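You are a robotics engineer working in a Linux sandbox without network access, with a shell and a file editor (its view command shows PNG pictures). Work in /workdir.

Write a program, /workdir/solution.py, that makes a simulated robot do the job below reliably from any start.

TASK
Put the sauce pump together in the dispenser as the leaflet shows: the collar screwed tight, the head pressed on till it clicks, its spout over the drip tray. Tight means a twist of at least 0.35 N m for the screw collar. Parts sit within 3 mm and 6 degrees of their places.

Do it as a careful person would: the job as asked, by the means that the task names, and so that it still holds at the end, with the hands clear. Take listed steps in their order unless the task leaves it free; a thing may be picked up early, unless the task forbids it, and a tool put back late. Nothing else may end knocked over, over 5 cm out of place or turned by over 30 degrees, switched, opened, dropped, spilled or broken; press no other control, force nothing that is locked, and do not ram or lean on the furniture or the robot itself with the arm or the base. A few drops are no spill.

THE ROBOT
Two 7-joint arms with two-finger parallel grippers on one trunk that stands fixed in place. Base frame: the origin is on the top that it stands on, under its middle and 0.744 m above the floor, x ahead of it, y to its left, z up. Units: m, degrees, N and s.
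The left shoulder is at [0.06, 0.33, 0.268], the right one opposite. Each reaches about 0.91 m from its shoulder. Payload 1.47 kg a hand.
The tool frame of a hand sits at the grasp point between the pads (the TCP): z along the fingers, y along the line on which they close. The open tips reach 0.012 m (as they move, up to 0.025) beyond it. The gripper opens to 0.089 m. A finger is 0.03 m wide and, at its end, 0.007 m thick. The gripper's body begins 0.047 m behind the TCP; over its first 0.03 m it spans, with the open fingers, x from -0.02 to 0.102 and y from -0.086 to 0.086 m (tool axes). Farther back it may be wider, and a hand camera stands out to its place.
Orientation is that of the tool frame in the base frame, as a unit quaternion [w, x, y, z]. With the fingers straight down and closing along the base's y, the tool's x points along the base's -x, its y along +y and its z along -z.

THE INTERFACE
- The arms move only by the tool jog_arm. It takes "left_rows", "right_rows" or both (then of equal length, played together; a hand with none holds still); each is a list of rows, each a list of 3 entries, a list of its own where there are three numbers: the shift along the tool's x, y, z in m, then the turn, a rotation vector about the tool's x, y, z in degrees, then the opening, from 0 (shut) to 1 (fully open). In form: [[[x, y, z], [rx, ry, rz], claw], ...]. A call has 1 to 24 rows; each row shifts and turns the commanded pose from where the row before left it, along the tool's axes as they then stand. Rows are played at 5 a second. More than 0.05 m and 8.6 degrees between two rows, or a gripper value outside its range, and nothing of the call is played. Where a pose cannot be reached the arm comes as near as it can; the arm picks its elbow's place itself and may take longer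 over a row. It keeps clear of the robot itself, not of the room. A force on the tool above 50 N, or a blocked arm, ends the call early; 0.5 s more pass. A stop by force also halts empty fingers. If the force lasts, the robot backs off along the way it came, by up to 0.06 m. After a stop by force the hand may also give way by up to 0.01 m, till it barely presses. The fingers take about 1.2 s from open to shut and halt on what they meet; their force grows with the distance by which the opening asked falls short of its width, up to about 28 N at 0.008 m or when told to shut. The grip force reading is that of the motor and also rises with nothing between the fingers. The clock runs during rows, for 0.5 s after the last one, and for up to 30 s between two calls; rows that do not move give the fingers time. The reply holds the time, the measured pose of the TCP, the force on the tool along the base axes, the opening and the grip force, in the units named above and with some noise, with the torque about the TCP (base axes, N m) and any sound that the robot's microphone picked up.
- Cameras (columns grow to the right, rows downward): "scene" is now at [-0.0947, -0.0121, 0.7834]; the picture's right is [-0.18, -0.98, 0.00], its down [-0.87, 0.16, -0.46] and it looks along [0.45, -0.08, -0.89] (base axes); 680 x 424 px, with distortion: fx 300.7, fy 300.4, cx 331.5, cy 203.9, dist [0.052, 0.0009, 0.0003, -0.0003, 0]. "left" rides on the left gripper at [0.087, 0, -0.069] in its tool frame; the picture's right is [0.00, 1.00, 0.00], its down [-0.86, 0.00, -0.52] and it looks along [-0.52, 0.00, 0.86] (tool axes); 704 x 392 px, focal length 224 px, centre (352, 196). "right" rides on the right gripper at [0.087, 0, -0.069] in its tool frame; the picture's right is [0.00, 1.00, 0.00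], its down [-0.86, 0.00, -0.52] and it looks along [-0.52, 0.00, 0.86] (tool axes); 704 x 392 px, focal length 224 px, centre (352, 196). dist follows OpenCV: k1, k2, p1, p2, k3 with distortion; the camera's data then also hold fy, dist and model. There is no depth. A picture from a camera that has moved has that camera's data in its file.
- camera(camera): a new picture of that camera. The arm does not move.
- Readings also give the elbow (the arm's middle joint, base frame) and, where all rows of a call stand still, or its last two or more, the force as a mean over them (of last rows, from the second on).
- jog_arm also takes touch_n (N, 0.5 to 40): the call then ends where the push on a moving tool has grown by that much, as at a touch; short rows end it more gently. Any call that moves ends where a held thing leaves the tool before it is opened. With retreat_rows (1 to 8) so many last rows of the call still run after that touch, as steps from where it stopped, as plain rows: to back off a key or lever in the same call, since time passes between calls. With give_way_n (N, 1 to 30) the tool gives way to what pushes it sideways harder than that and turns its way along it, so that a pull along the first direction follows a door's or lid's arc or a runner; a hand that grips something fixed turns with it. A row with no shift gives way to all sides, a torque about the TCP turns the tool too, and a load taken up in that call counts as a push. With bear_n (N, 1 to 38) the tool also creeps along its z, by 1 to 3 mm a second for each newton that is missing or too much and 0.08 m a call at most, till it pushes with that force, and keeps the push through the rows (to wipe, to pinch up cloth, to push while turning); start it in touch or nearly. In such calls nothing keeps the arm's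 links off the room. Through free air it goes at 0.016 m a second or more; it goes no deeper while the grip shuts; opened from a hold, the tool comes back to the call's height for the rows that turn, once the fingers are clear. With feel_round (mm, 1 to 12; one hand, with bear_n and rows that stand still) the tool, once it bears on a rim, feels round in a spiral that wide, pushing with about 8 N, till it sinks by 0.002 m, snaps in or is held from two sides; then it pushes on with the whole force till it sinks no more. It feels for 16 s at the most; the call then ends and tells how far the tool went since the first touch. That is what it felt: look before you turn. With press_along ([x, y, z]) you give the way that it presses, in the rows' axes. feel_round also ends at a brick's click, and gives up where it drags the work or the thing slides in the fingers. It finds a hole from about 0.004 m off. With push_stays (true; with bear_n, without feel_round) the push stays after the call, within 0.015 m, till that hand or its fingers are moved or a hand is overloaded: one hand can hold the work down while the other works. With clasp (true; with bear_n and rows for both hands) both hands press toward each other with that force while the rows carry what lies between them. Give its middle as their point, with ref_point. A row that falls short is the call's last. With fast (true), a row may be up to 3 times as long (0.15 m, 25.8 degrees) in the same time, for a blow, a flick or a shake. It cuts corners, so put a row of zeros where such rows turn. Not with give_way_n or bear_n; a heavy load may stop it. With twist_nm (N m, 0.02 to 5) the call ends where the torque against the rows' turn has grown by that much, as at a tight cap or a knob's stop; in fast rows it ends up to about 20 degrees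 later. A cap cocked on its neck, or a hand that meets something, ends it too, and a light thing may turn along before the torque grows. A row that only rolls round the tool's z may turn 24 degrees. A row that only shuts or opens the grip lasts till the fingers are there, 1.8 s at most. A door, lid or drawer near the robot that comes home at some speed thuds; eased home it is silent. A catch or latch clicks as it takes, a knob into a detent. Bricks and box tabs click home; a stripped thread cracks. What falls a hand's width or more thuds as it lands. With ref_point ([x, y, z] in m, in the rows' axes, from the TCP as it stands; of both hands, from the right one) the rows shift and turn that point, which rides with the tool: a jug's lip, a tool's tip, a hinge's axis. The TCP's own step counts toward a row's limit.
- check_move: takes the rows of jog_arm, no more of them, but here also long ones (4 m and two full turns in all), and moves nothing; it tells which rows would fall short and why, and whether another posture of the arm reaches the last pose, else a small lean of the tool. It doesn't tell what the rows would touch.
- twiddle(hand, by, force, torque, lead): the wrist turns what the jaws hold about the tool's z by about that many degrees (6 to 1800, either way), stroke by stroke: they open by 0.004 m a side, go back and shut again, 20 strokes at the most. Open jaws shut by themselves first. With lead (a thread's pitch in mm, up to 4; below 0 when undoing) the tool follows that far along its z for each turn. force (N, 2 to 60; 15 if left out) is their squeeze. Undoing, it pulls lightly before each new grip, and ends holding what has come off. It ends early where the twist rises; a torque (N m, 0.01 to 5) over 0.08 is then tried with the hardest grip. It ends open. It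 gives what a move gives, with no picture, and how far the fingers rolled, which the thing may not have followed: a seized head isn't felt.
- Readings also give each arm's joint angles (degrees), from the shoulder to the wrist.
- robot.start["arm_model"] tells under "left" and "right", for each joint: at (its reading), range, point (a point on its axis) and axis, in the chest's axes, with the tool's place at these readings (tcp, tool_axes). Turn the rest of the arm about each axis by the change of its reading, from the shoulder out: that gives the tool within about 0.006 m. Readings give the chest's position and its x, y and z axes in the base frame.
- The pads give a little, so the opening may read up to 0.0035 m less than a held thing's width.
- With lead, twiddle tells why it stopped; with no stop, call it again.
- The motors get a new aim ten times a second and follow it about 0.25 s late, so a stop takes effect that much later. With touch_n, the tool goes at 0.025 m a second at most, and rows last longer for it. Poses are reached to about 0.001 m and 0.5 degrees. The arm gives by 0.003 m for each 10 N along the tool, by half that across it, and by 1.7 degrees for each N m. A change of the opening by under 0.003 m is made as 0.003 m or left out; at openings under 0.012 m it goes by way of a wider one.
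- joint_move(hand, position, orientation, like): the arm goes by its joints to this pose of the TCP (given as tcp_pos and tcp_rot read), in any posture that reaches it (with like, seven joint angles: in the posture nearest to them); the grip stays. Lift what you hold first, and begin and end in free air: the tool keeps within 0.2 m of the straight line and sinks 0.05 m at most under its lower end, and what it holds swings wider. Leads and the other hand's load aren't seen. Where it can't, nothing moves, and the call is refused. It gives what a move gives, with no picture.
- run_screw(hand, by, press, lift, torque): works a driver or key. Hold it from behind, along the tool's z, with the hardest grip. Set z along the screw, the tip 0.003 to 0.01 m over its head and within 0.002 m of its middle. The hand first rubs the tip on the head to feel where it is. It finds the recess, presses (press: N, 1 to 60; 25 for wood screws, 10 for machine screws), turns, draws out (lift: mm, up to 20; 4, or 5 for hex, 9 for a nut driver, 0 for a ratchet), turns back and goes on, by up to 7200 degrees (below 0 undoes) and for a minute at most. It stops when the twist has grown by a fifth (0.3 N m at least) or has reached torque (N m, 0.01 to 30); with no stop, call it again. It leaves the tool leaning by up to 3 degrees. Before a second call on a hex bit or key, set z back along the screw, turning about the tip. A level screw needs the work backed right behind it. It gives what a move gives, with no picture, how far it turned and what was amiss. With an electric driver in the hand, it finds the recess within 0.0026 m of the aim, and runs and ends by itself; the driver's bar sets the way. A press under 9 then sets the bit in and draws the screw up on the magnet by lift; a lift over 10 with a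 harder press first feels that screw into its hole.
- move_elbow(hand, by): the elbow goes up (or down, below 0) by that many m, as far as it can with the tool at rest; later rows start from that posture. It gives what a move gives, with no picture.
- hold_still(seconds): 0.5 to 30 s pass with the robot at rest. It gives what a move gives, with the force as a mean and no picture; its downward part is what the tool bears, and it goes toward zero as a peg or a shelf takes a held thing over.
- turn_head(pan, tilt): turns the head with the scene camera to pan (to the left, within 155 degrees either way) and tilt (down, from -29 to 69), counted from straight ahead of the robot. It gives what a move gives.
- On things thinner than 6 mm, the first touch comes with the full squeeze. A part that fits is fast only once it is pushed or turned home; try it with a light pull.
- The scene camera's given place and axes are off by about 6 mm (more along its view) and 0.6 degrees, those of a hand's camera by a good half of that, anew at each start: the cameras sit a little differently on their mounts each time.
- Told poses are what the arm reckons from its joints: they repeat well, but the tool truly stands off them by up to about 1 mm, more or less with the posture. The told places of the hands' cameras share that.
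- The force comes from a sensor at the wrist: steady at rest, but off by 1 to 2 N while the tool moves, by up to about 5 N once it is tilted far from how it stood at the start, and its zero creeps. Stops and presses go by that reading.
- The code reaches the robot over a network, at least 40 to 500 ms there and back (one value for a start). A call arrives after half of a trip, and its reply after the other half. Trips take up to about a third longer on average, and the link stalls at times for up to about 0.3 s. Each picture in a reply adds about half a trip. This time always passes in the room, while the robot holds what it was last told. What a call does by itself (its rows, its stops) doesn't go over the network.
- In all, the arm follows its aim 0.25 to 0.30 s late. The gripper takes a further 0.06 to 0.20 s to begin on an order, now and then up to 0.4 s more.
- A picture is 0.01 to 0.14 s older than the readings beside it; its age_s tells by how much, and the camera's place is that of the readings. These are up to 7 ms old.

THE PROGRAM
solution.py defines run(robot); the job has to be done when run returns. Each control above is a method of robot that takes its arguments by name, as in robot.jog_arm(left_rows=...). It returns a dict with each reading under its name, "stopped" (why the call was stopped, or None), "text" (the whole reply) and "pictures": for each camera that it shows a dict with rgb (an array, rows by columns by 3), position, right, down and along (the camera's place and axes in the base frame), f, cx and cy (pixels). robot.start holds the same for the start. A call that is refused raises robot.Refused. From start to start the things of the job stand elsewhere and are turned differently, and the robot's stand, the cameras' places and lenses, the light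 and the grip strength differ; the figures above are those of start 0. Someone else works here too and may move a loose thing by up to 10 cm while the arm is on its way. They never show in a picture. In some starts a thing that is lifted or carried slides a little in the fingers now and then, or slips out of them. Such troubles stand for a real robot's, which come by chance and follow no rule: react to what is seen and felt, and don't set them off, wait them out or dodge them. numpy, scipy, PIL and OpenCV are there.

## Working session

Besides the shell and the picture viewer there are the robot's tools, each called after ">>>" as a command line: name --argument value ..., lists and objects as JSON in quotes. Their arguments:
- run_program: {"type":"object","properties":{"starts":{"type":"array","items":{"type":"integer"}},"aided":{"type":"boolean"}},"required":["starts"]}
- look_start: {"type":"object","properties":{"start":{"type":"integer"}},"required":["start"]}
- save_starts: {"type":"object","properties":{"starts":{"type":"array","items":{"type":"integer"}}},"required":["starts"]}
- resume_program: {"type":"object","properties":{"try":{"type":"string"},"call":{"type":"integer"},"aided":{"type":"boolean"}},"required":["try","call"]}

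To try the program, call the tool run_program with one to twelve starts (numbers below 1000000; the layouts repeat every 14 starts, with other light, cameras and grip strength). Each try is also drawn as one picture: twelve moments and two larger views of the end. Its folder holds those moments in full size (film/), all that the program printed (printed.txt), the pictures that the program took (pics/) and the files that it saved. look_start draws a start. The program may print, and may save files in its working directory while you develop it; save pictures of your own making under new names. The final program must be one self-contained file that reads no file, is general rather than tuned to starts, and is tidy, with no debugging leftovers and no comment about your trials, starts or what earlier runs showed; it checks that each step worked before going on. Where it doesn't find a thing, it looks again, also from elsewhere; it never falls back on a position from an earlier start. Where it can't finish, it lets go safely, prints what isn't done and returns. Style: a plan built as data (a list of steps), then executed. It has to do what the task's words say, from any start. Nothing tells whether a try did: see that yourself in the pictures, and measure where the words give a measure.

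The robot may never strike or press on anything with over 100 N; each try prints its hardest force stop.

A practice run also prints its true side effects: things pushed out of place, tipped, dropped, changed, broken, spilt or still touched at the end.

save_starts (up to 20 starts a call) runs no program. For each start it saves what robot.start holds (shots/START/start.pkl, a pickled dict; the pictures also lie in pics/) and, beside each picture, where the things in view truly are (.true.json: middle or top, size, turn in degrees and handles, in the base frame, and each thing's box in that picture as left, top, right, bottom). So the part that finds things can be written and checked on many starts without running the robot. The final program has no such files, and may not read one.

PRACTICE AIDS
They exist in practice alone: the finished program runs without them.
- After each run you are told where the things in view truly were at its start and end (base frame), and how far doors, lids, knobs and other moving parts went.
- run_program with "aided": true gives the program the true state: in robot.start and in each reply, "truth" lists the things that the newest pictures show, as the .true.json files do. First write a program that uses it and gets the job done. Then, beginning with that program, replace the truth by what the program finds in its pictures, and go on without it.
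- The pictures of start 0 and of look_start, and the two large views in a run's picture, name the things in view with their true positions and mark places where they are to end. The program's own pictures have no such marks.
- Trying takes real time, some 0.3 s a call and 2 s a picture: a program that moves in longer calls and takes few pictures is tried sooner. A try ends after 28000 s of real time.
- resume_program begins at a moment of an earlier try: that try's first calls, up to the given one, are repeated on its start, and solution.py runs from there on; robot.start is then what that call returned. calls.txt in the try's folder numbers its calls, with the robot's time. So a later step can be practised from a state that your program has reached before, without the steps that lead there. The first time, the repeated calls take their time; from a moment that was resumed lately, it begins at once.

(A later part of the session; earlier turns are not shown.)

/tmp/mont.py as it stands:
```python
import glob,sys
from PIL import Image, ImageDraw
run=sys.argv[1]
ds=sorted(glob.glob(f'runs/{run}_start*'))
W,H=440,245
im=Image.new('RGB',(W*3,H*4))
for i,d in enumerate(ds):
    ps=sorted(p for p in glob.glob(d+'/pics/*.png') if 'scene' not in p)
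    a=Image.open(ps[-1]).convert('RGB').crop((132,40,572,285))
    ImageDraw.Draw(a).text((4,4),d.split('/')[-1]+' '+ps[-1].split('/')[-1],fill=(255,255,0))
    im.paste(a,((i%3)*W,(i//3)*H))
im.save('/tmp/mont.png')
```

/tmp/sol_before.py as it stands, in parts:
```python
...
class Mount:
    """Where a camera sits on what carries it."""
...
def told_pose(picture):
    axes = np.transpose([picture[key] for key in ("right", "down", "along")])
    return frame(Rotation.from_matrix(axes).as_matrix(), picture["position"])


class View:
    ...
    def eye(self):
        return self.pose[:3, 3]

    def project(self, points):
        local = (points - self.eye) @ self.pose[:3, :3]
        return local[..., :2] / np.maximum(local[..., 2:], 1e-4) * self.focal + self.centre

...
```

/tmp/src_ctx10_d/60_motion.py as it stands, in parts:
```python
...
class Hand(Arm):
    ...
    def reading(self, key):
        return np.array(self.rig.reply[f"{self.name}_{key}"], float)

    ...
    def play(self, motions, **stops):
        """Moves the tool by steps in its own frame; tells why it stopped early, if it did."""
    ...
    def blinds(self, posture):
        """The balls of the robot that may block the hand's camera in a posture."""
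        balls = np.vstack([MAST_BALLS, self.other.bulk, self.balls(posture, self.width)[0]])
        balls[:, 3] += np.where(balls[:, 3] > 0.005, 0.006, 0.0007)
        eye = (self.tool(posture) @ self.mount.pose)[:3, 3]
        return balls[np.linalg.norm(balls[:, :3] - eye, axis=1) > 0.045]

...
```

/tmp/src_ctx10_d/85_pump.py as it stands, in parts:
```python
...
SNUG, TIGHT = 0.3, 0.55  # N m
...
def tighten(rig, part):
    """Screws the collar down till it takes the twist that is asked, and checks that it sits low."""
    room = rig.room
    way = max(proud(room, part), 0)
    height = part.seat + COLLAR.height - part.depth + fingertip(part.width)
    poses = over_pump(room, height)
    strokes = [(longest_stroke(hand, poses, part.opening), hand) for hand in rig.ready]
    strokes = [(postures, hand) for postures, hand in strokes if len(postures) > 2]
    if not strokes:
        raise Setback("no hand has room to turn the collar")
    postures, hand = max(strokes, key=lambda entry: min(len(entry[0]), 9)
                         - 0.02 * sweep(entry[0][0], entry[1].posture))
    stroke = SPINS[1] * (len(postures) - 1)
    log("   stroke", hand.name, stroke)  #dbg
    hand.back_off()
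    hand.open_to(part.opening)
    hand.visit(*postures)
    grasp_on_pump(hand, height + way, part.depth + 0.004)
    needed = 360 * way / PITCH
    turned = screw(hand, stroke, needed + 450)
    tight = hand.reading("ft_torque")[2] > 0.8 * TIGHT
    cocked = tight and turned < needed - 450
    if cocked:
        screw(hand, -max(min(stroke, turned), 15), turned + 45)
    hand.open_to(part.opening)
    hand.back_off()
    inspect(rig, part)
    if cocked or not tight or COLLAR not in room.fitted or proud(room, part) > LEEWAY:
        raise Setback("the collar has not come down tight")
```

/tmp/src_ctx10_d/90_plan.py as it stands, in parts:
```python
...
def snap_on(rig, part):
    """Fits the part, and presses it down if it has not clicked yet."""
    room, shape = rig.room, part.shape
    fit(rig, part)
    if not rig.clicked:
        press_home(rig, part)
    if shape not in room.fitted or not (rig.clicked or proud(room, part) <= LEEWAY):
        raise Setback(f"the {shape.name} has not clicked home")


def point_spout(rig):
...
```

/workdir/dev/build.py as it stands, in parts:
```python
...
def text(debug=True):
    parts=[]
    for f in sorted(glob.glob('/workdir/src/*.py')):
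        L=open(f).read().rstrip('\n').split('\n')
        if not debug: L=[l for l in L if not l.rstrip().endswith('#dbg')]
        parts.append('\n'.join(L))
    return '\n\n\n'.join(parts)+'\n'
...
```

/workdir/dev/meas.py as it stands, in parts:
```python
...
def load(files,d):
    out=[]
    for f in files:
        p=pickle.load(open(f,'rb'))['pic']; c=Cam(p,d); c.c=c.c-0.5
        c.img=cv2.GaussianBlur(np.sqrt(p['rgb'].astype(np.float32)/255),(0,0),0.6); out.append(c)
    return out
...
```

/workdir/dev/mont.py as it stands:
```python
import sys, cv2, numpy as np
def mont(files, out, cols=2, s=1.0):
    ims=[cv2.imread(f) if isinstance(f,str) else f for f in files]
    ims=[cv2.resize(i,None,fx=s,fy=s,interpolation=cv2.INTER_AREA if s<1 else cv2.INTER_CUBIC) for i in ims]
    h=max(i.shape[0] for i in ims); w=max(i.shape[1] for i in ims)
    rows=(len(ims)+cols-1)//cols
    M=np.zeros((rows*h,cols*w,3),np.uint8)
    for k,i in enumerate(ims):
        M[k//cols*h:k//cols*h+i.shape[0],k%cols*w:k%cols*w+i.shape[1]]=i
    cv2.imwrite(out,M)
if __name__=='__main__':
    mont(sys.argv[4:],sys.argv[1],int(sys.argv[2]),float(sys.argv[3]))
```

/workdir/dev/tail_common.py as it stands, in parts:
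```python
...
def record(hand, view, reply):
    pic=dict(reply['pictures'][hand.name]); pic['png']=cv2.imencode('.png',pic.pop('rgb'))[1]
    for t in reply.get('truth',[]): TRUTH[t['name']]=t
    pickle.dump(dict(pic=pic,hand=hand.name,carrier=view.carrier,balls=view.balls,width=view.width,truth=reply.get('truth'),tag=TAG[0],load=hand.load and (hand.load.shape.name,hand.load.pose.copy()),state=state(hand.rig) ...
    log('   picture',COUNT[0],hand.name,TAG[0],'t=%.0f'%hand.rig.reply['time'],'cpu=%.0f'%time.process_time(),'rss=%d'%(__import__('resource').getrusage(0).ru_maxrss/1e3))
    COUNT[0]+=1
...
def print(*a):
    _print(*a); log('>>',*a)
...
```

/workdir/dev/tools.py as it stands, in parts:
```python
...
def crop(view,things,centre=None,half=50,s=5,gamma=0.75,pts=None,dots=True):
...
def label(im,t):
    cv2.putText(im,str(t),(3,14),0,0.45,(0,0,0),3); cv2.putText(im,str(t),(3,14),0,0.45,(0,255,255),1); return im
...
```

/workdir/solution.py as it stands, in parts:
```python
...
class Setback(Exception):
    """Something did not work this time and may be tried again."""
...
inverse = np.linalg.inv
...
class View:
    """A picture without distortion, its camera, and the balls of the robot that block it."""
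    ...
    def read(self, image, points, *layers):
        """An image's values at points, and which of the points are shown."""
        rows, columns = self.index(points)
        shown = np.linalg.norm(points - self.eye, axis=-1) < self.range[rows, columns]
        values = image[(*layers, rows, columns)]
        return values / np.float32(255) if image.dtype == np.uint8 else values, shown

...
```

```bash
cd /workdir && cat > /tmp/ret.py <<'E'
import ast
t=ast.parse(open('solution.py').read())
for f in ast.walk(t):
    if isinstance(f,ast.FunctionDef):
        for n in ast.walk(f):
            for fld in ('body','orelse'):
                b=getattr(n,fld,None)
                if isinstance(b,list):
                    for a,r in zip(b,b[1:]):
                        if isinstance(a,ast.Assign) and isinstance(r,ast.Return) and r.value is not None and ast.unparse(a.targets[0])==ast.unparse(r.value):
                            print('assign+return',f.name,a.lineno)
        st={n.id for n in ast.walk(f) if isinstance(n,ast.Name) and isinstance(n.ctx,ast.Store)}|{a.arg for a in f.args.args}
        ld={n.id for n in ast.walk(f) if isinstance(n,ast.Name) and isinstance(n.ctx,ast.Load)}
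        u=st-ld-{'_','self'}
        if u: print('unused local',f.name,u)
E
python /tmp/ret.py; grep -n -B2 -A4 "stopped = self.play(\[inverse" src/60_motion.py; grep -n -A4 "view = View(reply" src/60_motion.py; grep -nE "open\(|pickle|import os|/workdir|truth|start [0-9]" solution.py; cat dev/build.py
```

```text
assign+return glide 1180
assign+return look 1210
256-        count = int(max(np.linalg.norm(step[:3]) / pace, np.linalg.norm(step[3:]) / 0.1)) + 1
257-        poses = [twist(step * k / count) for k in range(count + 1)]
258:        stopped = self.play([inverse(a) @ b for a, b in zip(poses, poses[1:])], **stops)
259-        log("   glide", (step[:3] * 1000).round(1), "off", ((self.pose - goal)[:3, 3] * 1000).round(1), Rotation.from_matrix(self.pose[:3, :3] @ goal[:3, :3].T).as_rotvec(degrees=True).round(1), "F", self.reading("force"), "q", self.posture.round(), (stopped or "")[:60], self.rig.reply.get("heard", ""))  #dbg
260-        return stopped
261-
262-    def cross(self, goal):
289:        view = View(reply["pictures"][self.name], self.pose, self.mount, self.blinds(self.posture),
290-                    self.width)
291-        record(self, view, reply)  #dbg
292-        return view
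293-
import glob,sys,re
def text(debug=True):
    parts=[]
    for f in sorted(glob.glob('/workdir/src/*.py')):
        L=open(f).read().rstrip('\n').split('\n')
        if not debug: L=[l for l in L if not l.rstrip().endswith('#dbg')]
        parts.append('\n'.join(L))
    return '\n\n\n'.join(parts)+'\n'
if __name__=='__main__':
    mode=sys.argv[1] if len(sys.argv)>1 else 'dev'
    if mode=='final': open('/workdir/solution.py','w').write(text(False))
    else:
        t=text(True); open('/workdir/dev/sol.py','w').write(t)
        if mode!='lib': open('/workdir/solution.py','w').write(t+'\n\n'+open('/workdir/dev/tail_common.py').read()+'\n'+open('/workdir/dev/tail_%s.py'%mode).read())
```

```bash
cd /workdir && cp -r src /tmp/src_ctx11_a && python - <<'E'
def sub(path, old, new):
    t=open(path).read(); assert t.count(old)==1,(path,old,t.count(old)); open(path,'w').write(t.replace(old,new))
m='src/60_motion.py'
sub(m,"        stopped = self.play([inverse(a) @ b for a, b in zip(poses, poses[1:])], **stops)\n",
      "        stopped = self.play([inverse(a) @ b for a, b in zip(poses, poses[1:])], **stops)  #dbg\n")
sub(m,'''self.rig.reply.get("heard", ""))  #dbg
        return stopped

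    def cross''','''self.rig.reply.get("heard", ""))  #dbg
        return stopped  #dbg
        return self.play([inverse(a) @ b for a, b in zip(poses, poses[1:])], **stops)

    def cross''')
sub(m,'''        view = View(reply["pictures"][self.name], self.pose, self.mount, self.blinds(self.posture),
                    self.width)
        record(self, view, reply)  #dbg
        return view
''','''        view = View(reply["pictures"][self.name], self.pose, self.mount, self.blinds(self.posture), self.width); record(self, view, reply); return view  #dbg
        return View(reply["pictures"][self.name], self.pose, self.mount, self.blinds(self.posture),
                    self.width)
''')
p='src/85_pump.py'
sub(p,'''    tight = hand.reading("ft_torque")[2] > 0.8 * TIGHT
''','''    torque = hand.reading("ft_torque")[2]
    tight = torque > 0.8 * TIGHT
''')
sub(p,'''        raise Setback("the collar has not come down tight")''','''        raise Setback("the collar has not come down tight")
    print(f"The collar is tightened to {torque:.2f} N m.")''')
q='src/90_plan.py'
sub(q,'''        raise Setback(f"the {shape.name} has not clicked home")
''','''        raise Setback(f"the {shape.name} has not clicked home")
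    print(f"The {shape.name} is home; {'its' if rig.clicked else 'no'} click was heard.")
''')
E
python dev/build.py final && python dev/tidy.py && python /tmp/ret.py; diff /tmp/sol_final_057.py solution.py; python -c "import solution"
```

```text
unused []
undefined set()
long [] debug []
1180,1181c1180
<         stopped = self.play([inverse(a) @ b for a, b in zip(poses, poses[1:])], **stops)
<         return stopped
---
>         return self.play([inverse(a) @ b for a, b in zip(poses, poses[1:])], **stops)
1210c1209
<         view = View(reply["pictures"][self.name], self.pose, self.mount, self.blinds(self.posture),
---
>         return View(reply["pictures"][self.name], self.pose, self.mount, self.blinds(self.posture),
1212d1210
<         return view
2257c2255,2256
<     tight = hand.reading("ft_torque")[2] > 0.8 * TIGHT
---
>     torque = hand.reading("ft_torque")[2]
>     tight = torque > 0.8 * TIGHT
2265a2265
>     print(f"The collar is tightened to {torque:.2f} N m.")
2378a2379
>     print(f"The {shape.name} is home; {'its' if rig.clicked else 'no'} click was heard.")
```

>>> run_program --starts '[412,413,414,415,416,417,418,419,420,421,422,423]'

```text
start 412: the program ran to its end; ended at 556 s after 333 calls; force stops 0; side effects: none; picture: runs/059_start412/film.png
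truly, at the start (base frame, m): pump barrel middle [0.584, 0.22, 0.046], turned 135.0 degrees; pump spring middle [0.205, 0.223, 0.003], turned 53.0 degrees; pump plunger middle [0.12, 0.097, 0.025], turned -47.0 degrees; portion ring middle [0.359, 0.318, 0.0], turned -147.0 degrees; screw collar middle [0.06, -0.16, 0.007], turned 30.0 degrees; pump head middle [0.026, 0.133, 0.007], turned -106.0 degrees; sauce pump leaflet middle [0.573, -0.039, 0.125], turned -127.0 degrees
truly, at the end (base frame, m): pump plunger middle [0.336, 0.128, 0.134], turned -74.0 degrees; portion ring middle [0.336, 0.128, 0.131], turned -160.0 degrees; screw collar middle [0.336, 0.129, 0.11], turned -110.0 degrees; pump head middle [0.317, 0.157, 0.17], turned -146.0 degrees
The collar is tightened to 0.76 N m.
The head is home; its click was heard.
The pump is put together.

start 413: the program ran to its end; ended at 585 s after 320 calls; force stops 0; side effects: none; picture: runs/059_start413/film.png
truly, at the start (base frame, m): pump barrel middle [0.799, 0.279, 0.048], turned -146.0 degrees; valve ball middle [0.471, 0.263, 0.001], turned -62.0 degrees; pump spring middle [0.353, 0.217, 0.005], turned 163.0 degrees; pump plunger middle [0.384, 0.238, 0.027], turned 92.0 degrees; portion ring middle [0.312, 0.284, 0.001], turned 119.0 degrees; screw collar middle [0.185, 0.148, 0.008], turned -128.0 degrees; pump head middle [0.18, -0.028, 0.009], turned -109.0 degrees; sauce pump leaflet middle [0.545, -0.144, 0.127], turned -167.0 degrees; drying stand middle [0.641, 0.166, 0.025], turned -168.0 degrees
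truly, at the end (base frame, m): pump barrel middle [0.408, 0.079, 0.068], turned -28.0 degrees; valve ball middle [0.408, 0.079, 0.053], turned 79.0 degrees; pump spring middle [0.408, 0.078, 0.082], turned 85.0 degrees; pump plunger middle [0.408, 0.079, 0.136], turned 74.0 degrees; portion ring middle [0.312, 0.284, 0.001], turned 119.0 degrees; screw collar middle [0.193, 0.038, 0.02], turned 54.0 degrees; pump head middle [0.18, -0.028, 0.009], turned -109.0 degrees; sauce pump leaflet middle [0.545, -0.144, 0.127], turned -167.0 degrees
Trying to screw the collar tight on the neck: the collar has slipped out of the fingers.
Trying to screw the collar tight on the neck: the collar has moved.
Trying to screw the collar tight on the neck: the collar has moved.
Trying to screw the collar tight on the neck: the collar has moved.
Trying to screw the collar tight on the neck: the collar has moved.
Trying to screw the collar tight on the neck: the collar has moved.
Trying to screw the collar tight on the neck: the collar has moved.
Trying to screw the collar tight on the neck: the collar has moved.
Trying to screw the collar tight on the neck: the collar has moved.
Trying to screw the collar tight on the neck: the collar has moved.
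Trying to screw the collar tight on the neck: the collar has moved.
Trying to screw the collar tight on the neck: the collar has moved.
Trying to screw the collar tight on the neck: the collar has moved.
Trying to screw the collar tight on the neck: the collar has moved.
Trying to screw the collar tight on the neck: the collar has moved.
Trying to screw the collar tight on the neck: the collar has moved.
Not done: screw the collar tight on the neck; slide the portion ring onto the stem; press the head on till it clicks; point the spout over the drip tray; take the hands clear.

start 414: the program ran to its end; ended at 551 s after 373 calls; force stops 0; side effects: none; picture: runs/059_start414/film.png
truly, at the start (base frame, m): pump barrel middle [0.201, -0.155, 0.056], turned 37.0 degrees; valve ball middle [0.456, -0.175, 0.001], turned -16.0 degrees; pump spring middle [0.514, -0.263, 0.015], turned 38.0 degrees; pump plunger middle [0.822, -0.258, 0.027], turned -100.0 degrees; portion ring middle [0.627, -0.277, 0.001], turned -7.0 degrees; screw collar middle [0.753, -0.276, 0.008], turned 163.0 degrees; pump head middle [0.776, -0.119, 0.009], turned -163.0 degrees; sauce pump leaflet middle [0.707, 0.183, 0.127], turned -18.0 degrees; drying stand middle [0.299, -0.165, 0.025], turned 9.0 degrees
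truly, at the end (base frame, m): pump plunger middle [0.576, -0.082, 0.136], turned -169.0 degrees; portion ring middle [0.576, -0.082, 0.132], turned 18.0 degrees; screw collar middle [0.576, -0.082, 0.111], turned -83.0 degrees; pump head middle [0.573, -0.117, 0.171], turned -4.0 degrees
Trying to screw the collar tight on the neck: the collar is not where it was.
Trying to screw the collar tight on the neck: the collar has slipped out of the fingers.
The collar is tightened to 0.72 N m.
The head is home; its click was heard.
The pump is put together.

start 415: the program ran to its end; ended at 523 s after 348 calls; force stops 1, the hardest at 50 N; side effects: none; picture: runs/059_start415/film.png
truly, at the start (base frame, m): pump barrel middle [0.306, 0.258, 0.061], turned 32.0 degrees; valve ball middle [0.366, 0.43, 0.007], turned -65.0 degrees; pump spring middle [0.451, 0.276, 0.021], turned -69.0 degrees; pump plunger middle [-0.099, -0.116, 0.032], turned -71.0 degrees; portion ring middle [0.064, 0.221, 0.007], turned -55.0 degrees; screw collar middle [0.203, 0.35, 0.014], turned 158.0 degrees; pump head middle [0.125, -0.02, 0.014], turned 31.0 degrees; sauce pump leaflet middle [0.501, 0.031, 0.132], turned -139.0 degrees; drying stand middle [0.39, 0.318, 0.031], turned -130.0 degrees
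truly, at the end (base frame, m): pump barrel middle [0.244, 0.145, 0.073], turned 28.0 degrees; pump spring middle [0.243, 0.146, 0.088], turned -99.0 degrees; pump plunger middle [0.244, 0.145, 0.141], turned -134.0 degrees; portion ring middle [0.245, 0.145, 0.138], turned -143.0 degrees; screw collar middle [0.244, 0.145, 0.117], turned -61.0 degrees; pump head middle [0.219, 0.169, 0.177], turned -133.0 degrees; sauce pump leaflet middle [0.501, 0.031, 0.132], turned -139.0 degrees
The collar is tightened to 0.56 N m.
The head is home; its click was heard.
The pump is put together.

start 416: the program ran to its end; ended at 468 s after 291 calls; force stops 0; side effects: none; picture: runs/059_start416/film.png
truly, at the start (base frame, m): pump barrel middle [0.141, -0.22, 0.051], turned -19.0 degrees; valve ball middle [0.188, -0.034, 0.004], turned -7.0 degrees; pump spring middle [0.236, 0.133, 0.018], turned 12.0 degrees; pump plunger middle [0.107, -0.079, 0.03], turned 105.0 degrees; portion ring middle [0.294, -0.325, 0.004], turned 12.0 degrees; screw collar middle [0.4, -0.23, 0.011], turned 149.0 degrees; pump head middle [0.471, -0.393, 0.012], turned -32.0 degrees; sauce pump leaflet middle [0.508, 0.052, 0.13], turned -42.0 degrees
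truly, at the end (base frame, m): pump plunger middle [0.282, -0.098, 0.138], turned 121.0 degrees; portion ring middle [0.282, -0.098, 0.135], turned 18.0 degrees; screw collar middle [0.282, -0.098, 0.114], turned -30.0 degrees; pump head middle [0.255, -0.12, 0.174], turned -51.0 degrees; sauce pump leaflet middle [0.508, 0.052, 0.13], turned -42.0 degrees
The collar is tightened to 0.60 N m.
The head is home; its click was heard.
The pump is put together.

start 417: the program ran to its end; ended at 441 s after 286 calls; force stops 0; side effects: none; picture: runs/059_start417/film.png
truly, at the start (base frame, m): pump barrel middle [0.287, 0.002, 0.047], turned -97.0 degrees; valve ball middle [0.299, -0.304, 0.001], turned -156.0 degrees; pump spring middle [0.231, 0.102, 0.015], turned -81.0 degrees; pump plunger middle [0.127, -0.08, 0.026], turned -142.0 degrees; portion ring middle [0.426, -0.388, 0.001], turned -168.0 degrees; screw collar middle [0.472, -0.226, 0.008], turned 68.0 degrees; pump head middle [0.532, -0.495, 0.008], turned 146.0 degrees; sauce pump leaflet middle [0.594, -0.027, 0.126], turned -38.0 degrees; drying stand middle [0.154, 0.019, 0.025], turned -54.0 degrees
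truly, at the end (base frame, m): pump plunger middle [0.327, -0.158, 0.135], turned -121.0 degrees; portion ring middle [0.327, -0.159, 0.132], turned -117.0 degrees; screw collar middle [0.326, -0.159, 0.111], turned -113.0 degrees; pump head middle [0.298, -0.178, 0.171], turned -57.0 degrees
The collar is tightened to 0.68 N m.
The head is home; its click was heard.
The pump is put together.

start 418: the program ran to its end; ended at 821 s after 440 calls; force stops 0; side effects: none; picture: runs/059_start418/film.png
truly, at the start (base frame, m): pump barrel middle [0.09, -0.003, 0.048], turned -29.0 degrees; valve ball middle [0.236, -0.017, 0.001], turned -74.0 degrees; pump spring middle [-0.002, -0.201, 0.015], turned 68.0 degrees; pump plunger middle [0.047, -0.559, 0.027], turned -129.0 degrees; portion ring middle [0.233, -0.474, 0.001], turned 162.0 degrees; screw collar middle [0.259, -0.56, 0.008], turned -141.0 degrees; pump head middle [0.186, -0.68, 0.009], turned 143.0 degrees; sauce pump leaflet middle [0.393, -0.275, 0.127], turned -92.0 degrees; drying stand middle [0.172, -0.02, 0.025], turned -93.0 degrees
truly, at the end (base frame, m): pump plunger middle [0.195, -0.265, 0.135], turned -12.0 degrees; portion ring middle [0.195, -0.266, 0.132], turned -126.0 degrees; screw collar middle [0.195, -0.266, 0.111], turned 105.0 degrees; pump head middle [0.16, -0.264, 0.171], turned -92.0 degrees
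The collar is tightened to 0.70 N m.
The head is home; its click was heard.
The pump is put together.

start 419: the program ran to its end; ended at 518 s after 301 calls; force stops 0; side effects: none; picture: runs/059_start419/film.png
truly, at the start (base frame, m): pump barrel middle [0.168, 0.122, 0.044], turned -39.0 degrees; valve ball middle [0.174, 0.05, -0.003], turned 60.0 degrees; pump spring middle [0.006, -0.121, 0.011], turned 86.0 degrees; pump plunger middle [0.403, -0.206, 0.023], turned 142.0 degrees; portion ring middle [0.079, -0.219, -0.003], turned -134.0 degrees; screw collar middle [0.241, -0.297, 0.004], turned 124.0 degrees; pump head middle [0.395, -0.327, 0.005], turned 16.0 degrees; sauce pump leaflet middle [0.491, 0.01, 0.123], turned -59.0 degrees
truly, at the end (base frame, m): portion ring middle [0.265, -0.091, 0.128], turned 117.0 degrees; screw collar middle [0.265, -0.09, 0.107], turned -53.0 degrees; pump head middle [0.24, -0.113, 0.167], turned -49.0 degrees; sauce pump leaflet middle [0.491, 0.01, 0.123], turned -59.0 degrees
The collar is tightened to 0.85 N m.
The head is home; its click was heard.
The pump is put together.

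start 420: the program ran to its end; ended at 655 s after 393 calls; force stops 0; side effects: none; picture: runs/059_start420/film.png
truly, at the start (base frame, m): pump barrel middle [0.212, 0.294, 0.049], turned 155.0 degrees; valve ball middle [0.214, -0.119, 0.01], turned 26.0 degrees; pump spring middle [0.304, -0.215, 0.017], turned -61.0 degrees; pump plunger middle [0.199, -0.37, 0.028], turned -49.0 degrees; portion ring middle [0.243, -0.406, 0.003], turned 4.0 degrees; screw collar middle [0.441, -0.43, 0.01], turned 79.0 degrees; pump head middle [0.349, -0.343, 0.01], turned 7.0 degrees; sauce pump leaflet middle [0.6, -0.043, 0.128], turned -82.0 degrees
truly, at the end (base frame, m): pump plunger middle [0.308, -0.078, 0.137], turned -79.0 degrees; portion ring middle [0.308, -0.079, 0.133], turned 138.0 degrees; screw collar middle [0.308, -0.079, 0.112], turned -37.0 degrees; pump head middle [0.275, -0.088, 0.172], turned -75.0 degrees; sauce pump leaflet middle [0.6, -0.043, 0.128], turned -82.0 degrees
The collar is tightened to 0.72 N m.
Trying to press the head on till it clicks: the head has slipped out of the fingers.
The head is home; its click was heard.
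The pump is put together.

start 421: the program ran to its end; ended at 597 s after 345 calls; force stops 0; side effects: none; picture: runs/059_start421/film.png
truly, at the start (base frame, m): pump barrel middle [0.322, -0.002, 0.045], turned 49.0 degrees; valve ball middle [0.063, 0.141, -0.001], turned 152.0 degrees; pump spring middle [0.155, -0.144, 0.013], turned -136.0 degrees; pump plunger middle [0.439, -0.334, 0.024], turned -117.0 degrees; portion ring middle [0.517, -0.478, -0.001], turned -9.0 degrees; screw collar middle [0.332, -0.342, 0.006], turned -148.0 degrees; pump head middle [0.566, -0.292, 0.006], turned -7.0 degrees; sauce pump leaflet middle [0.637, -0.068, 0.124], turned -55.0 degrees; drying stand middle [0.174, 0.015, 0.023], turned -58.0 degrees
truly, at the end (base frame, m): portion ring middle [0.333, -0.175, 0.13], turned 37.0 degrees; screw collar middle [0.333, -0.175, 0.109], turned -63.0 degrees; pump head middle [0.303, -0.193, 0.169], turned -58.0 degrees
The collar is tightened to 0.63 N m.
Trying to press the head on till it clicks: the fingers met something over the pump.
The head is home; its click was heard.
The pump is put together.

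start 422: the program ran to its end; ended at 633 s after 381 calls; force stops 0; side effects: none; picture: runs/059_start422/film.png
truly, at the start (base frame, m): pump barrel middle [0.097, -0.216, 0.05], turned 106.0 degrees; valve ball middle [0.347, -0.143, 0.006], turned 6.0 degrees; pump spring middle [0.482, -0.212, 0.017], turned -70.0 degrees; pump plunger middle [0.176, -0.286, 0.029], turned -111.0 degrees; portion ring middle [0.419, -0.384, 0.003], turned -172.0 degrees; screw collar middle [0.492, -0.337, 0.01], turned 30.0 degrees; pump head middle [0.555, -0.466, 0.011], turned -60.0 degrees; sauce pump leaflet middle [0.535, 0.056, 0.129], turned -53.0 degrees; drying stand middle [0.163, -0.062, 0.027], turned -46.0 degrees
truly, at the end (base frame, m): pump barrel middle [0.359, -0.215, 0.07], turned 122.0 degrees; pump plunger middle [0.359, -0.215, 0.138], turned -82.0 degrees; portion ring middle [0.359, -0.215, 0.134], turned -142.0 degrees; screw collar middle [0.359, -0.214, 0.113], turned -144.0 degrees; pump head middle [0.334, -0.239, 0.173], turned -45.0 degrees
Trying to screw the collar tight on the neck: the collar has moved.
The collar is tightened to 0.74 N m.
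The head is home; its click was heard.
The pump is put together.

start 423: the program ran to its end; ended at 550 s after 333 calls; force stops 0; side effects: none; picture: runs/059_start423/film.png
truly, at the start (base frame, m): pump barrel middle [0.252, -0.211, 0.044], turned -60.0 degrees; pump spring middle [0.551, -0.18, 0.011], turned 118.0 degrees; pump plunger middle [0.47, -0.092, 0.023], turned -166.0 degrees; portion ring middle [0.419, -0.477, -0.003], turned -17.0 degrees; screw collar middle [0.327, -0.387, 0.004], turned 115.0 degrees; pump head middle [0.652, -0.255, 0.005], turned 124.0 degrees; sauce pump leaflet middle [0.545, 0.081, 0.123], turned -41.0 degrees; drying stand middle [0.19, -0.088, 0.021], turned -37.0 degrees
truly, at the end (base frame, m): pump barrel middle [0.407, -0.207, 0.064], turned -27.0 degrees; valve ball middle [0.407, -0.207, 0.048], turned -71.0 degrees; portion ring middle [0.408, -0.206, 0.128], turned 37.0 degrees; screw collar middle [0.407, -0.206, 0.107], turned -79.0 degrees; pump head middle [0.387, -0.235, 0.167], turned -36.0 degrees
The collar is tightened to 0.64 N m.
Trying to press the head on till it clicks: the head has slipped out of the fingers.
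The head is home; its click was heard.
The pump is put together.
```

```bash
cd /workdir && ls runs/059_start413/pics | grep png | tr '\n' ' '; echo; awk '$1>=195' runs/059_start413/calls.txt | paste - - - - - -; cat > /tmp/mont2.py <<'E'
import glob,sys
from PIL import Image, ImageDraw
d=sys.argv[1]; a0,a1=int(sys.argv[2]),int(sys.argv[3])
ps=[p for p in sorted(glob.glob(f'runs/{d}/pics/*.png')) if a0<=int(p.split('/')[-1][:3])<=a1]
W,H=469,261
n=len(ps)
im=Image.new('RGB',(W*3,H*((n+2)//3)))
for i,p in enumerate(ps):
    a=Image.open(p).convert('RGB').resize((W,H))
    ImageDraw.Draw(a).text((4,4),p.split('/')[-1],fill=(255,255,0))
    im.paste(a,((i%3)*W,(i//3)*H))
im.save('/tmp/mont.png')
E
cat dev/tools.py | head -120; cat dev/tail_common.py
```

```text
000_left.png 000_right.png 000_scene.png 001_scene.png 009_left.png 012_left.png 017_left.png 023_right.png 027_right.png 030_right.png 035_left.png 041_left.png 045_left.png 056_left.png 068_left.png 073_left.png 076_left.png 086_left.png 096_left.png 105_right.png 108_right.png 130_left.png 133_left.png 144_left.png 154_left.png 162_right.png 165_right.png 174_right.png 197_right.png 201_right.png 204_right.png 215_right.png 218_right.png 222_right.png 226_right.png 229_right.png 254_right.png 262_right.png 270_right.png 277_right.png 285_right.png 293_right.png 301_right.png 308_right.png 316_right.png 324_right.png 331_right.png 339_right.png 346_right.png 354_right.png 361_right.png 
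195 297.6 s joint_move	196 298.4 s jog_arm	197 298.4 s camera	198 299.9 s jog_arm	199 300.7 s jog_arm	200 300.7 s camera
201 302.1 s jog_arm	202 303.3 s jog_arm	203 305.3 s jog_arm	204 306.3 s jog_arm	205 307.7 s jog_arm	206 309.6 s joint_move
207 311.5 s joint_move	208 313.3 s joint_move	209 314.7 s jog_arm	210 316.4 s jog_arm	211 317.6 s jog_arm	212 319.0 s jog_arm
213 325.3 s jog_arm	214 327.8 s joint_move	215 329.2 s joint_move	216 331.7 s joint_move	217 334.5 s joint_move	218 336.7 s joint_move
219 338.9 s joint_move	220 341.1 s joint_move	221 341.9 s jog_arm	222 342.0 s camera	223 349.9 s jog_arm	224 352.9 s joint_move
225 355.1 s joint_move	226 357.2 s joint_move	227 359.4 s joint_move	228 360.2 s jog_arm	229 360.2 s camera	230 366.4 s jog_arm
231 369.3 s joint_move	232 371.4 s joint_move	233 373.7 s joint_move	234 375.9 s joint_move	235 376.7 s jog_arm	236 376.8 s camera
237 384.6 s jog_arm	238 387.8 s joint_move	239 390.0 s joint_move	240 392.1 s joint_move	241 394.3 s joint_move	242 395.1 s jog_arm
243 395.1 s camera	244 401.6 s jog_arm	245 404.6 s joint_move	246 406.7 s joint_move	247 408.9 s joint_move	248 411.1 s joint_move
249 412.0 s jog_arm	250 412.0 s camera	251 419.9 s jog_arm	252 422.9 s joint_move	253 425.1 s joint_move	254 427.4 s joint_move
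255 429.6 s joint_move	256 430.6 s jog_arm	257 430.6 s camera	258 437.0 s jog_arm	259 440.0 s joint_move	260 442.1 s joint_move
261 444.4 s joint_move	262 446.6 s joint_move	263 447.4 s jog_arm	264 447.4 s camera	265 454.9 s jog_arm	266 457.8 s joint_move
267 460.1 s joint_move	268 462.2 s joint_move	269 464.3 s joint_move	270 465.1 s jog_arm	271 465.2 s camera	272 471.5 s jog_arm
273 474.6 s joint_move	274 476.7 s joint_move	275 478.9 s joint_move	276 481.1 s joint_move	277 481.9 s jog_arm	278 482.0 s camera
279 489.4 s jog_arm	280 492.4 s joint_move	281 494.6 s joint_move	282 496.7 s joint_move	283 498.9 s joint_move	284 499.7 s jog_arm
285 499.8 s camera	286 506.1 s jog_arm	287 509.0 s joint_move	288 511.3 s joint_move	289 513.6 s joint_move	290 515.8 s joint_move
291 516.7 s jog_arm	292 516.7 s camera	293 524.7 s jog_arm	294 527.7 s joint_move	295 530.0 s joint_move	296 532.1 s joint_move
297 534.2 s joint_move	298 535.0 s jog_arm	299 535.1 s camera	300 541.1 s jog_arm	301 544.1 s joint_move	302 546.2 s joint_move
303 548.5 s joint_move	304 550.7 s joint_move	305 551.5 s jog_arm	306 551.6 s camera	307 558.8 s jog_arm	308 561.8 s joint_move
309 564.1 s joint_move	310 566.3 s joint_move	311 568.4 s joint_move	312 569.2 s jog_arm	313 569.3 s camera	314 574.6 s jog_arm
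315 577.5 s joint_move	316 579.6 s joint_move	317 581.9 s joint_move	318 584.1 s joint_move	319 584.9 s jog_arm	320 585.0 s camera
import sys,pickle,glob,json,time,os
sys.path.insert(0,'/workdir/dev')
import build; open('/workdir/dev/sol.py','w').write(build.text(True))
from sol import *
from mont import mont
import sol; sol.log=lambda *a:None
np.set_printoptions(precision=4,suppress=True,linewidth=170)
def toolpose(L,h):
    w,x,y,z=L[h+'_tcp_rot']; return frame(Rotation.from_quat([x,y,z,w]).as_matrix(),L[h+'_tcp_pos'])
NOMINAL=frame(Rotation.from_matrix(np.array([[0,1,0],[-0.8563,0,-0.5165],[-0.5165,0,0.8563]]).T).as_matrix(),[0.087,0,-0.069])
def oldview(f,h,mount):
    D=pickle.load(open(f,'rb')); L=D['last']
    return View(D['pic'],toolpose(L,h),mount,np.zeros((0,4)),L[h+'_gripper_width'])
def crop(view,things,centre=None,half=50,s=5,gamma=0.75,pts=None,dots=True):
    if centre is None: centre=view.project(things[0].middle)
    if np.isscalar(half): half=(half,half)
    o=np.array(centre)-half; M=np.array([[s,0,-o[0]*s],[0,s,-o[1]*s]],float)
    im=cv2.warpAffine(view.rgb[:,:,::-1].copy(),M,(int(2*half[0]*s),int(2*half[1]*s)),flags=cv2.INTER_CUBIC); im=(255*(im/255.)**gamma).astype(np.uint8)
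    P=[] if pts is None else [pts]
    for t in things:
        p,n=view.outline(t); P.append(p[view.shows(p)])
    if dots and P:
        for u in (view.project(np.vstack(P))-o)*s:
            if abs(u).max()<1e4: cv2.circle(im,(int(u[0]*8),int(u[1]*8)),8 if s>1.5 else 5,(255,0,255),-1,cv2.LINE_AA,3)
    return im
def label(im,t):
    cv2.putText(im,str(t),(3,14),0,0.45,(0,0,0),3); cv2.putText(im,str(t),(3,14),0,0.45,(0,255,255),1); return im
def fmt(T): return (T[:3,3]*1000).round(1).tolist(),Rotation.from_matrix(T[:3,:3]).as_rotvec(degrees=True).round(2).tolist()
NAMES={'pump barrel':BARREL,'valve ball':BALL,'pump spring':SPRING,'pump plunger':PLUNGER,'portion ring':RING,'screw collar':COLLAR,'pump head':HEAD,'drying stand':STAND,'sauce pump leaflet':LEAFLET}
def true_thing(t):
    sh=NAMES[t['name']]; c=np.array(t['centre'],float); yaw=t['yaw']
    if sh is HEAD: yaw-=90; c-=0.0345*turn(Z,yaw)[:3,0]
    if sh is BALL or t['tilt']<20: return Thing(sh,shift(c-Z*sh.height/2)@turn(Z,yaw))
    return Thing(sh,shift(c)@turn(Z,yaw+90)@turn(Y,90)@shift(-Z*sh.height/2))
def truths(s):
    T={}
    top=None
    for k in [s]+[k for k in SHOTS if k%14==s%14]:
      for c in ('scene','left','right'):
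        for t in json.load(open(f'/workdir/shots/{k}/pics/000_{c}.true.json'))['things']:
            if t['name'] in NAMES: T.setdefault(NAMES[t['name']].name,true_thing(t))
    return T
M0=Mount(NOMINAL@twist(np.r_[-.0061,-.0008,-.0018,np.radians([.02,.24,.13])]))
M32=Mount(NOMINAL@twist(np.r_[.0008,.0039,-.0026,np.radians([.14,.21,.08])]))
def startview(s):
    D=pickle.load(open(f'/workdir/shots/{s}/start.pkl','rb')); arms={h:Arm(D['arm_model'][h],np.array(D['chest position'])) for h in('left','right')}
    balls=np.vstack([MAST_BALLS]+[a.balls(np.array(D[h+'_joint angles']),FULL_OPENING)[0] for h,a in arms.items()])
    p=D['pictures']['scene']; return View(p,told_pose(p),Mount(np.eye(4)),balls+[0,0,0,.008]),arms,D
SHOTS=sorted(int(s) for s in os.listdir('/workdir/shots'))
class FakeRobot:
    class Refused(Exception): pass
    def __init__(s,D): s.start=D; s.state=dict(D); s.n=0
    def joint_move(s,hand,position,orientation,like):
        s.state=dict(s.state); s.state.update({hand+'_joint angles':like,hand+'_tcp_pos':position,hand+'_tcp_rot':orientation,'stopped':None}); s.n+=1; return s.state
def fakerig(s):
    v,arms,D=startview(s); rig=Rig(FakeRobot(D)); T=truths(s); lay=pickle.load(open('/workdir/dev/layouts_raw.pkl','rb'))
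    P=np.mean([lay[k] for k in lay if k%14==s%14],0); P=shift([P[0,3],P[1,3],T['leaflet'].pose[2,3]+.003])@turn(Z,heading(P[:3,0]))
    rig.room=room=Room(Thing(DISPENSER,P),[h.base for h in rig.hands]); room.leaflet=T['leaflet']; room.stand=T.get('drying stand') or find_stand(room,[v])[0]
    room.loose={t.shape:t for t in T.values() if t.shape in PARTS}
    for t in room.loose.values():
        if lean(t.pose)<45: t.pose[2,3]=room.floor(t.pose[:3,3])
    return rig
BYNAME={s.name:s for s in PARTS}
def loadroom(S):
    room=Room(Thing(DISPENSER,S['dispenser'].copy()),S['bases'])
    if S['leaflet'] is not None: room.leaflet=Thing(LEAFLET,S['leaflet'].copy())
    if S['stand'] is not None: room.stand=Thing(STAND,S['stand'].copy())
    room.loose={BYNAME[k]:Thing(BYNAME[k],v.copy()) for k,v in S['loose'].items()}; room.fitted={BYNAME[k]:v.copy() for k,v in S['fitted'].items()}
    return room
def loadview(f,mounts=None):
    D=pickle.load(open(f,'rb')); pic=D['pic']; pic['rgb']=cv2.imdecode(pic['png'],1)
    m=mounts[D['hand']] if mounts else Mount(D['state']['mounts'][D['hand']].copy())
    if int(f.split('runs/')[1][:3])<=16: D['balls'][:,3]+=np.where((D['balls'][:,3]>.005)&(D['balls'][:,3]<.016),.0053,0)
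    v=View(pic,D['carrier'],m,D['balls'],D['width']); v.D=D; v.truth={NAMES[t['name']]:true_thing(t) for t in D['truth'] or [] if t['name'] in NAMES}; return v
def loadrun(d):
    F=sorted(glob.glob(d+'/v???.pkl')); S=pickle.load(open(d+'/end.pkl','rb')) if os.path.exists(d+'/end.pkl') else pickle.load(open(F[-1],'rb'))['state']
    mounts={k:Mount(v) for k,v in S['mounts'].items()}; V=[loadview(f,mounts) for f in F]; T={}
    for v in V:
        for k,t in v.truth.items(): T.setdefault(k,t)
    return loadroom(S),V,T
SURVEYS=sorted(glob.glob('/workdir/runs/01[456]_start*'),key=lambda d:int(d.split('start')[-1])%14)
def rigof(d,f='end.pkl'):
    D=pickle.load(open(d+'/start.pkl','rb')); rig=Rig(FakeRobot(D)); S=pickle.load(open(d+'/'+f,'rb')); S=S.get('state',S); rig.room=loadroom(S)
    rig.ready=rig.hands
    for h in rig.hands: h.mount.pose=S['mounts'][h.name]
    return rig
def chain(rig,part,t,keep=None):
    out=[]; rig.room.loose[part.shape]=t
    for k in range(7):
        t0=time.time()
        try: e,d=next_errand(rig,part)
        except Setback: return out+['NONE %.0fs'%(time.time()-t0)]
        out.append('%s %s c%.1f tilt%.0f lean%.0f %.0fs'%('pump' if d else 'SHOVE' if e.part.shoved else e.thing.shape.name,e.hand.name[0],e.cost,180-lean(e.thing.pose@e.grasp if e.part.shoved else e.grasp),lean(e.place),time.time()-t0))
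        if keep is not None: keep.append(e)
        if d: return out
        rig.room.loose[e.thing.shape]=Thing(e.thing.shape,e.place)
    return out+['LONG']
sol.fmt=fmt; sol.wrong=lambda *a:None; sol.TAG=['']
Shape.__repr__=lambda s:s.name
import pickle, time
np.set_printoptions(precision=4, suppress=True, linewidth=200)
NOMINAL=frame(Rotation.from_matrix(np.array([[0,1,0],[-0.8563,0,-0.5165],[-0.5165,0,0.8563]]).T).as_matrix(),[0.087,0,-0.069])
def fmt(T): return (T[:3,3]*1000).round(1).tolist(),Rotation.from_matrix(T[:3,:3]).as_rotvec(degrees=True).round(2).tolist()
COUNT=[0]; TAG=['']; TRUTH={}
def state(rig):
    r=rig.room
    return dict(dispenser=r.dispenser.pose.copy(),leaflet=r.leaflet and r.leaflet.pose.copy(),stand=r.stand and r.stand.pose.copy(),loose={k.name:t.pose.copy() for k,t in r.loose.items()},fitted={k.name:t.copy() for k,t in r.fitted.items()},mounts={h.name:h.mount.pose.copy() for h in rig.hands},bases=[h.base for h in rig.hands])
def record(hand, view, reply):
    pic=dict(reply['pictures'][hand.name]); pic['png']=cv2.imencode('.png',pic.pop('rgb'))[1]
    for t in reply.get('truth',[]): TRUTH[t['name']]=t
    pickle.dump(dict(pic=pic,hand=hand.name,carrier=view.carrier,balls=view.balls,width=view.width,truth=reply.get('truth'),tag=TAG[0],load=hand.load and (hand.load.shape.name,hand.load.pose.copy()),state=state(hand.rig),time=hand.rig.reply['time']),open('v%03d.pkl'%COUNT[0],'wb'))
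    log('   picture',COUNT[0],hand.name,TAG[0],'t=%.0f'%hand.rig.reply['time'],'cpu=%.0f'%time.process_time(),'rss=%d'%(__import__('resource').getrusage(0).ru_maxrss/1e3))
    COUNT[0]+=1
_print=print
def log(*a):
    with open('log.txt','a') as f: _print(*a,file=f)
def print(*a):
    _print(*a); log('>>',*a)
NAMES={'pump barrel':BARREL,'valve ball':BALL,'pump spring':SPRING,'pump plunger':PLUNGER,'portion ring':RING,'screw collar':COLLAR,'pump head':HEAD}
def wrong(thing, pose=np.eye(4)):
    for n,t in TRUTH.items():
        if NAMES.get(n) is thing.shape:
            c=thing.corners; lo,hi=thing.shape.corners.min(0),thing.shape.corners.max(0); mid=carry(thing.pose,((lo+hi)/2)[None])[0]
            if thing.shape is HEAD: mid=carry(thing.pose,np.array([[.0345,0,.0145]]))[0]
            return 'err',((mid-t['centre'])@pose[:3,:3]*1000).round(1).tolist(),'lean %.1f/%s'%(lean(thing.pose),t['tilt']),'yaw %.0f'%wrap(heading(thing.pose[:3,0])-t['yaw']+90) if thing.shape is HEAD else ''
def resumed(robot,d,f='end.pkl',load=None):
    s=int(d.split('start')[-1]); import os
    D=pickle.load(open(f'/workdir/{d}/start.pkl' if os.path.exists(f'/workdir/{d}/start.pkl') else f'/workdir/shots/{s}/start.pkl','rb'))
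    class R: pass
    r=R(); r.start=D; rig=Rig(r); rig.robot=robot; rig.call('hold_still',seconds=0.5)
    S=pickle.load(open(f'/workdir/{d}/{f}','rb')); V=S; S=S.get('state',S); B={s.name:s for s in PARTS}
    room=rig.room=Room(Thing(DISPENSER,S['dispenser']),S['bases']); room.leaflet=Thing(LEAFLET,S['leaflet']); room.stand=Thing(STAND,S['stand'])
    room.loose={B[k]:Thing(B[k],v) for k,v in S['loose'].items()}; room.fitted={B[k]:v for k,v in S["fitted"].items()}
    for h in rig.hands:
        h.mount.pose=S['mounts'][h.name]; h.claw=min(1,h.width/FULL_OPENING); h.perch=h.pose[:3,3]
        if V.get('load') and V['hand']==h.name: h.load=Thing(B[V['load'][0]],V['load'][1]); h.claw=0
    plan_lookouts(rig); rig.ready=list(rig.hands)
    return rig
def keep_start(robot):
    pickle.dump({**robot.start,'pictures':{k:{a:b for a,b in p.items() if a!='rgb'} for k,p in robot.start['pictures'].items()}},open('start.pkl','wb'))
def keep_state(rig,n):
    pickle.dump(state(rig),open('end.pkl','wb')); pickle.dump(state(rig),open('s%02d.pkl'%n,'wb'))
PROBE=[lambda h:'']
def probe_head(hand):
    r=hand.rig.robot.camera(camera=hand.name)
    return [(t['tilt'],t['centre'][2]) for t in r['truth'] if t['name']=='pump head']
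def go_on(rig,first,last=99):
    for step in PLAN[first:last]:
        if not carry_out(rig,step): return print('Not done',step.text)
        log('DONE',step.text)
    print('done')
```

View /workdir/runs/059_start413/film.png

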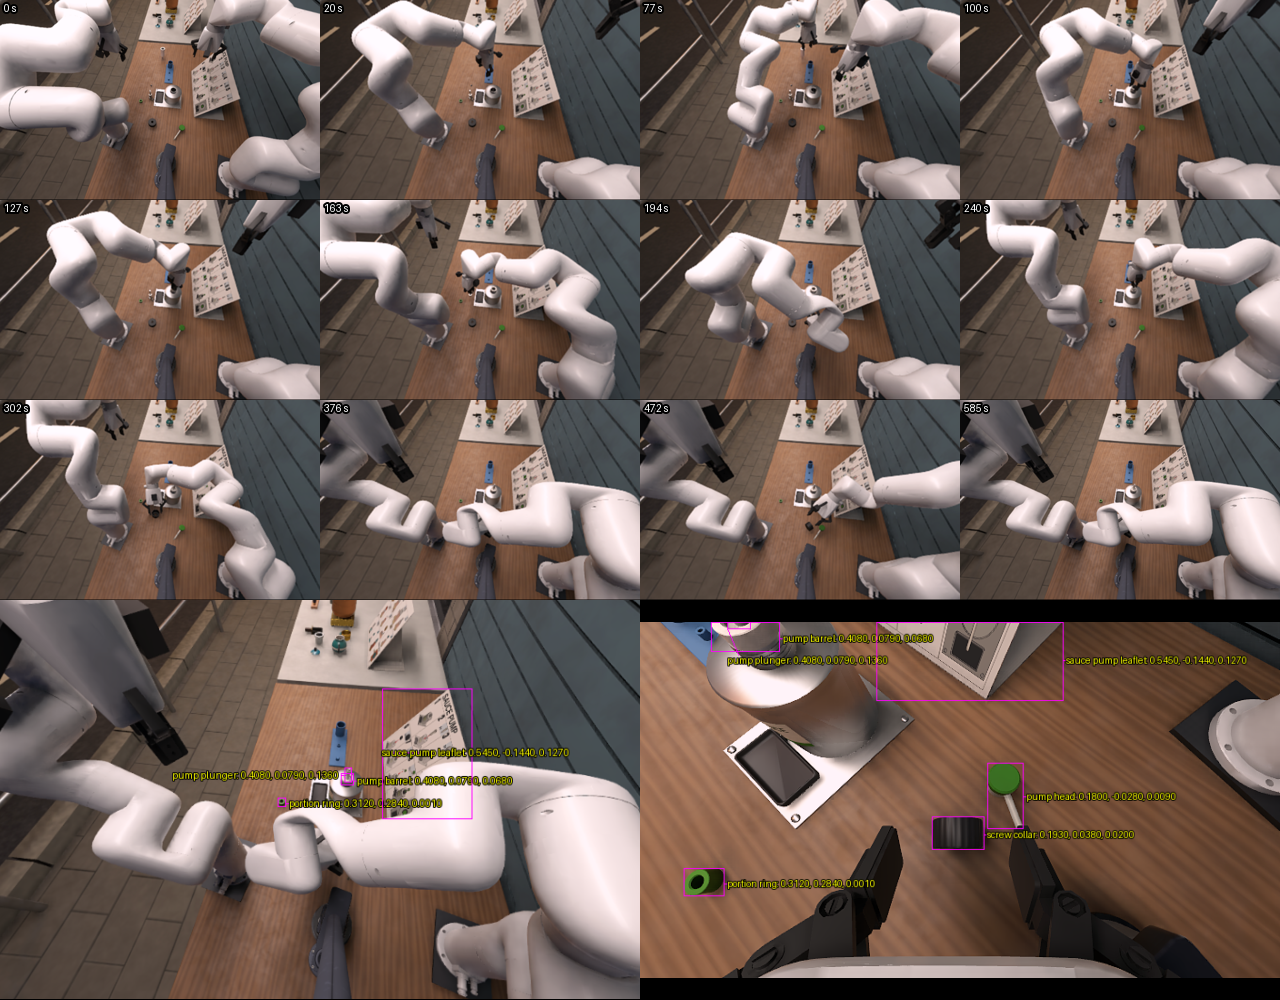

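```bash
cd /workdir && cat > /tmp/c413.py <<'E'
import sys,json
sys.path.insert(0,'/workdir/dev')
from tools import *
d='/workdir/runs/059_start413/pics/'
ims=[]
for n in (222,226,229,254,262,270,277,285):
    J=json.load(open(d+'%03d_right.json'%n)); J['rgb']=cv2.imread(d+'%03d_right.png'%n)[:,:,::-1]
    v=View(J,told_pose(J),Mount(np.eye(4)),np.zeros((0,4)))
    c=v.project(np.array([.193,.038,.02]))
    ims.append(label(crop(v,[],centre=c,half=(55,45),s=3,gamma=.6),n))
cv2.imwrite('/tmp/mont.png',np.vstack([np.hstack(ims[:4]),np.hstack(ims[4:])]))
print(J.keys())
E
python /tmp/c413.py; awk '$1>=180 && $1<=222' runs/059_start413/calls.txt | paste - - - - - -
```

```text
dict_keys(['position', 'right', 'down', 'along', 'f', 'cx', 'cy', 'age_s', 'rgb'])
180 266.8 s jog_arm	181 267.8 s jog_arm	182 269.2 s jog_arm	183 271.0 s joint_move	184 271.7 s joint_move	185 275.8 s joint_move
186 276.6 s jog_arm	187 276.6 s camera	188 280.5 s joint_move	189 281.3 s jog_arm	190 281.4 s camera	191 286.3 s joint_move
192 287.1 s jog_arm	193 287.2 s camera	194 295.7 s jog_arm	195 297.6 s joint_move	196 298.4 s jog_arm	197 298.4 s camera
198 299.9 s jog_arm	199 300.7 s jog_arm	200 300.7 s camera	201 302.1 s jog_arm	202 303.3 s jog_arm	203 305.3 s jog_arm
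204 306.3 s jog_arm	205 307.7 s jog_arm	206 309.6 s joint_move	207 311.5 s joint_move	208 313.3 s joint_move	209 314.7 s jog_arm
210 316.4 s jog_arm	211 317.6 s jog_arm	212 319.0 s jog_arm	213 325.3 s jog_arm	214 327.8 s joint_move	215 329.2 s joint_move
216 331.7 s joint_move	217 334.5 s joint_move	218 336.7 s joint_move	219 338.9 s joint_move	220 341.1 s joint_move	221 341.9 s jog_arm
222 342.0 s camera					
```

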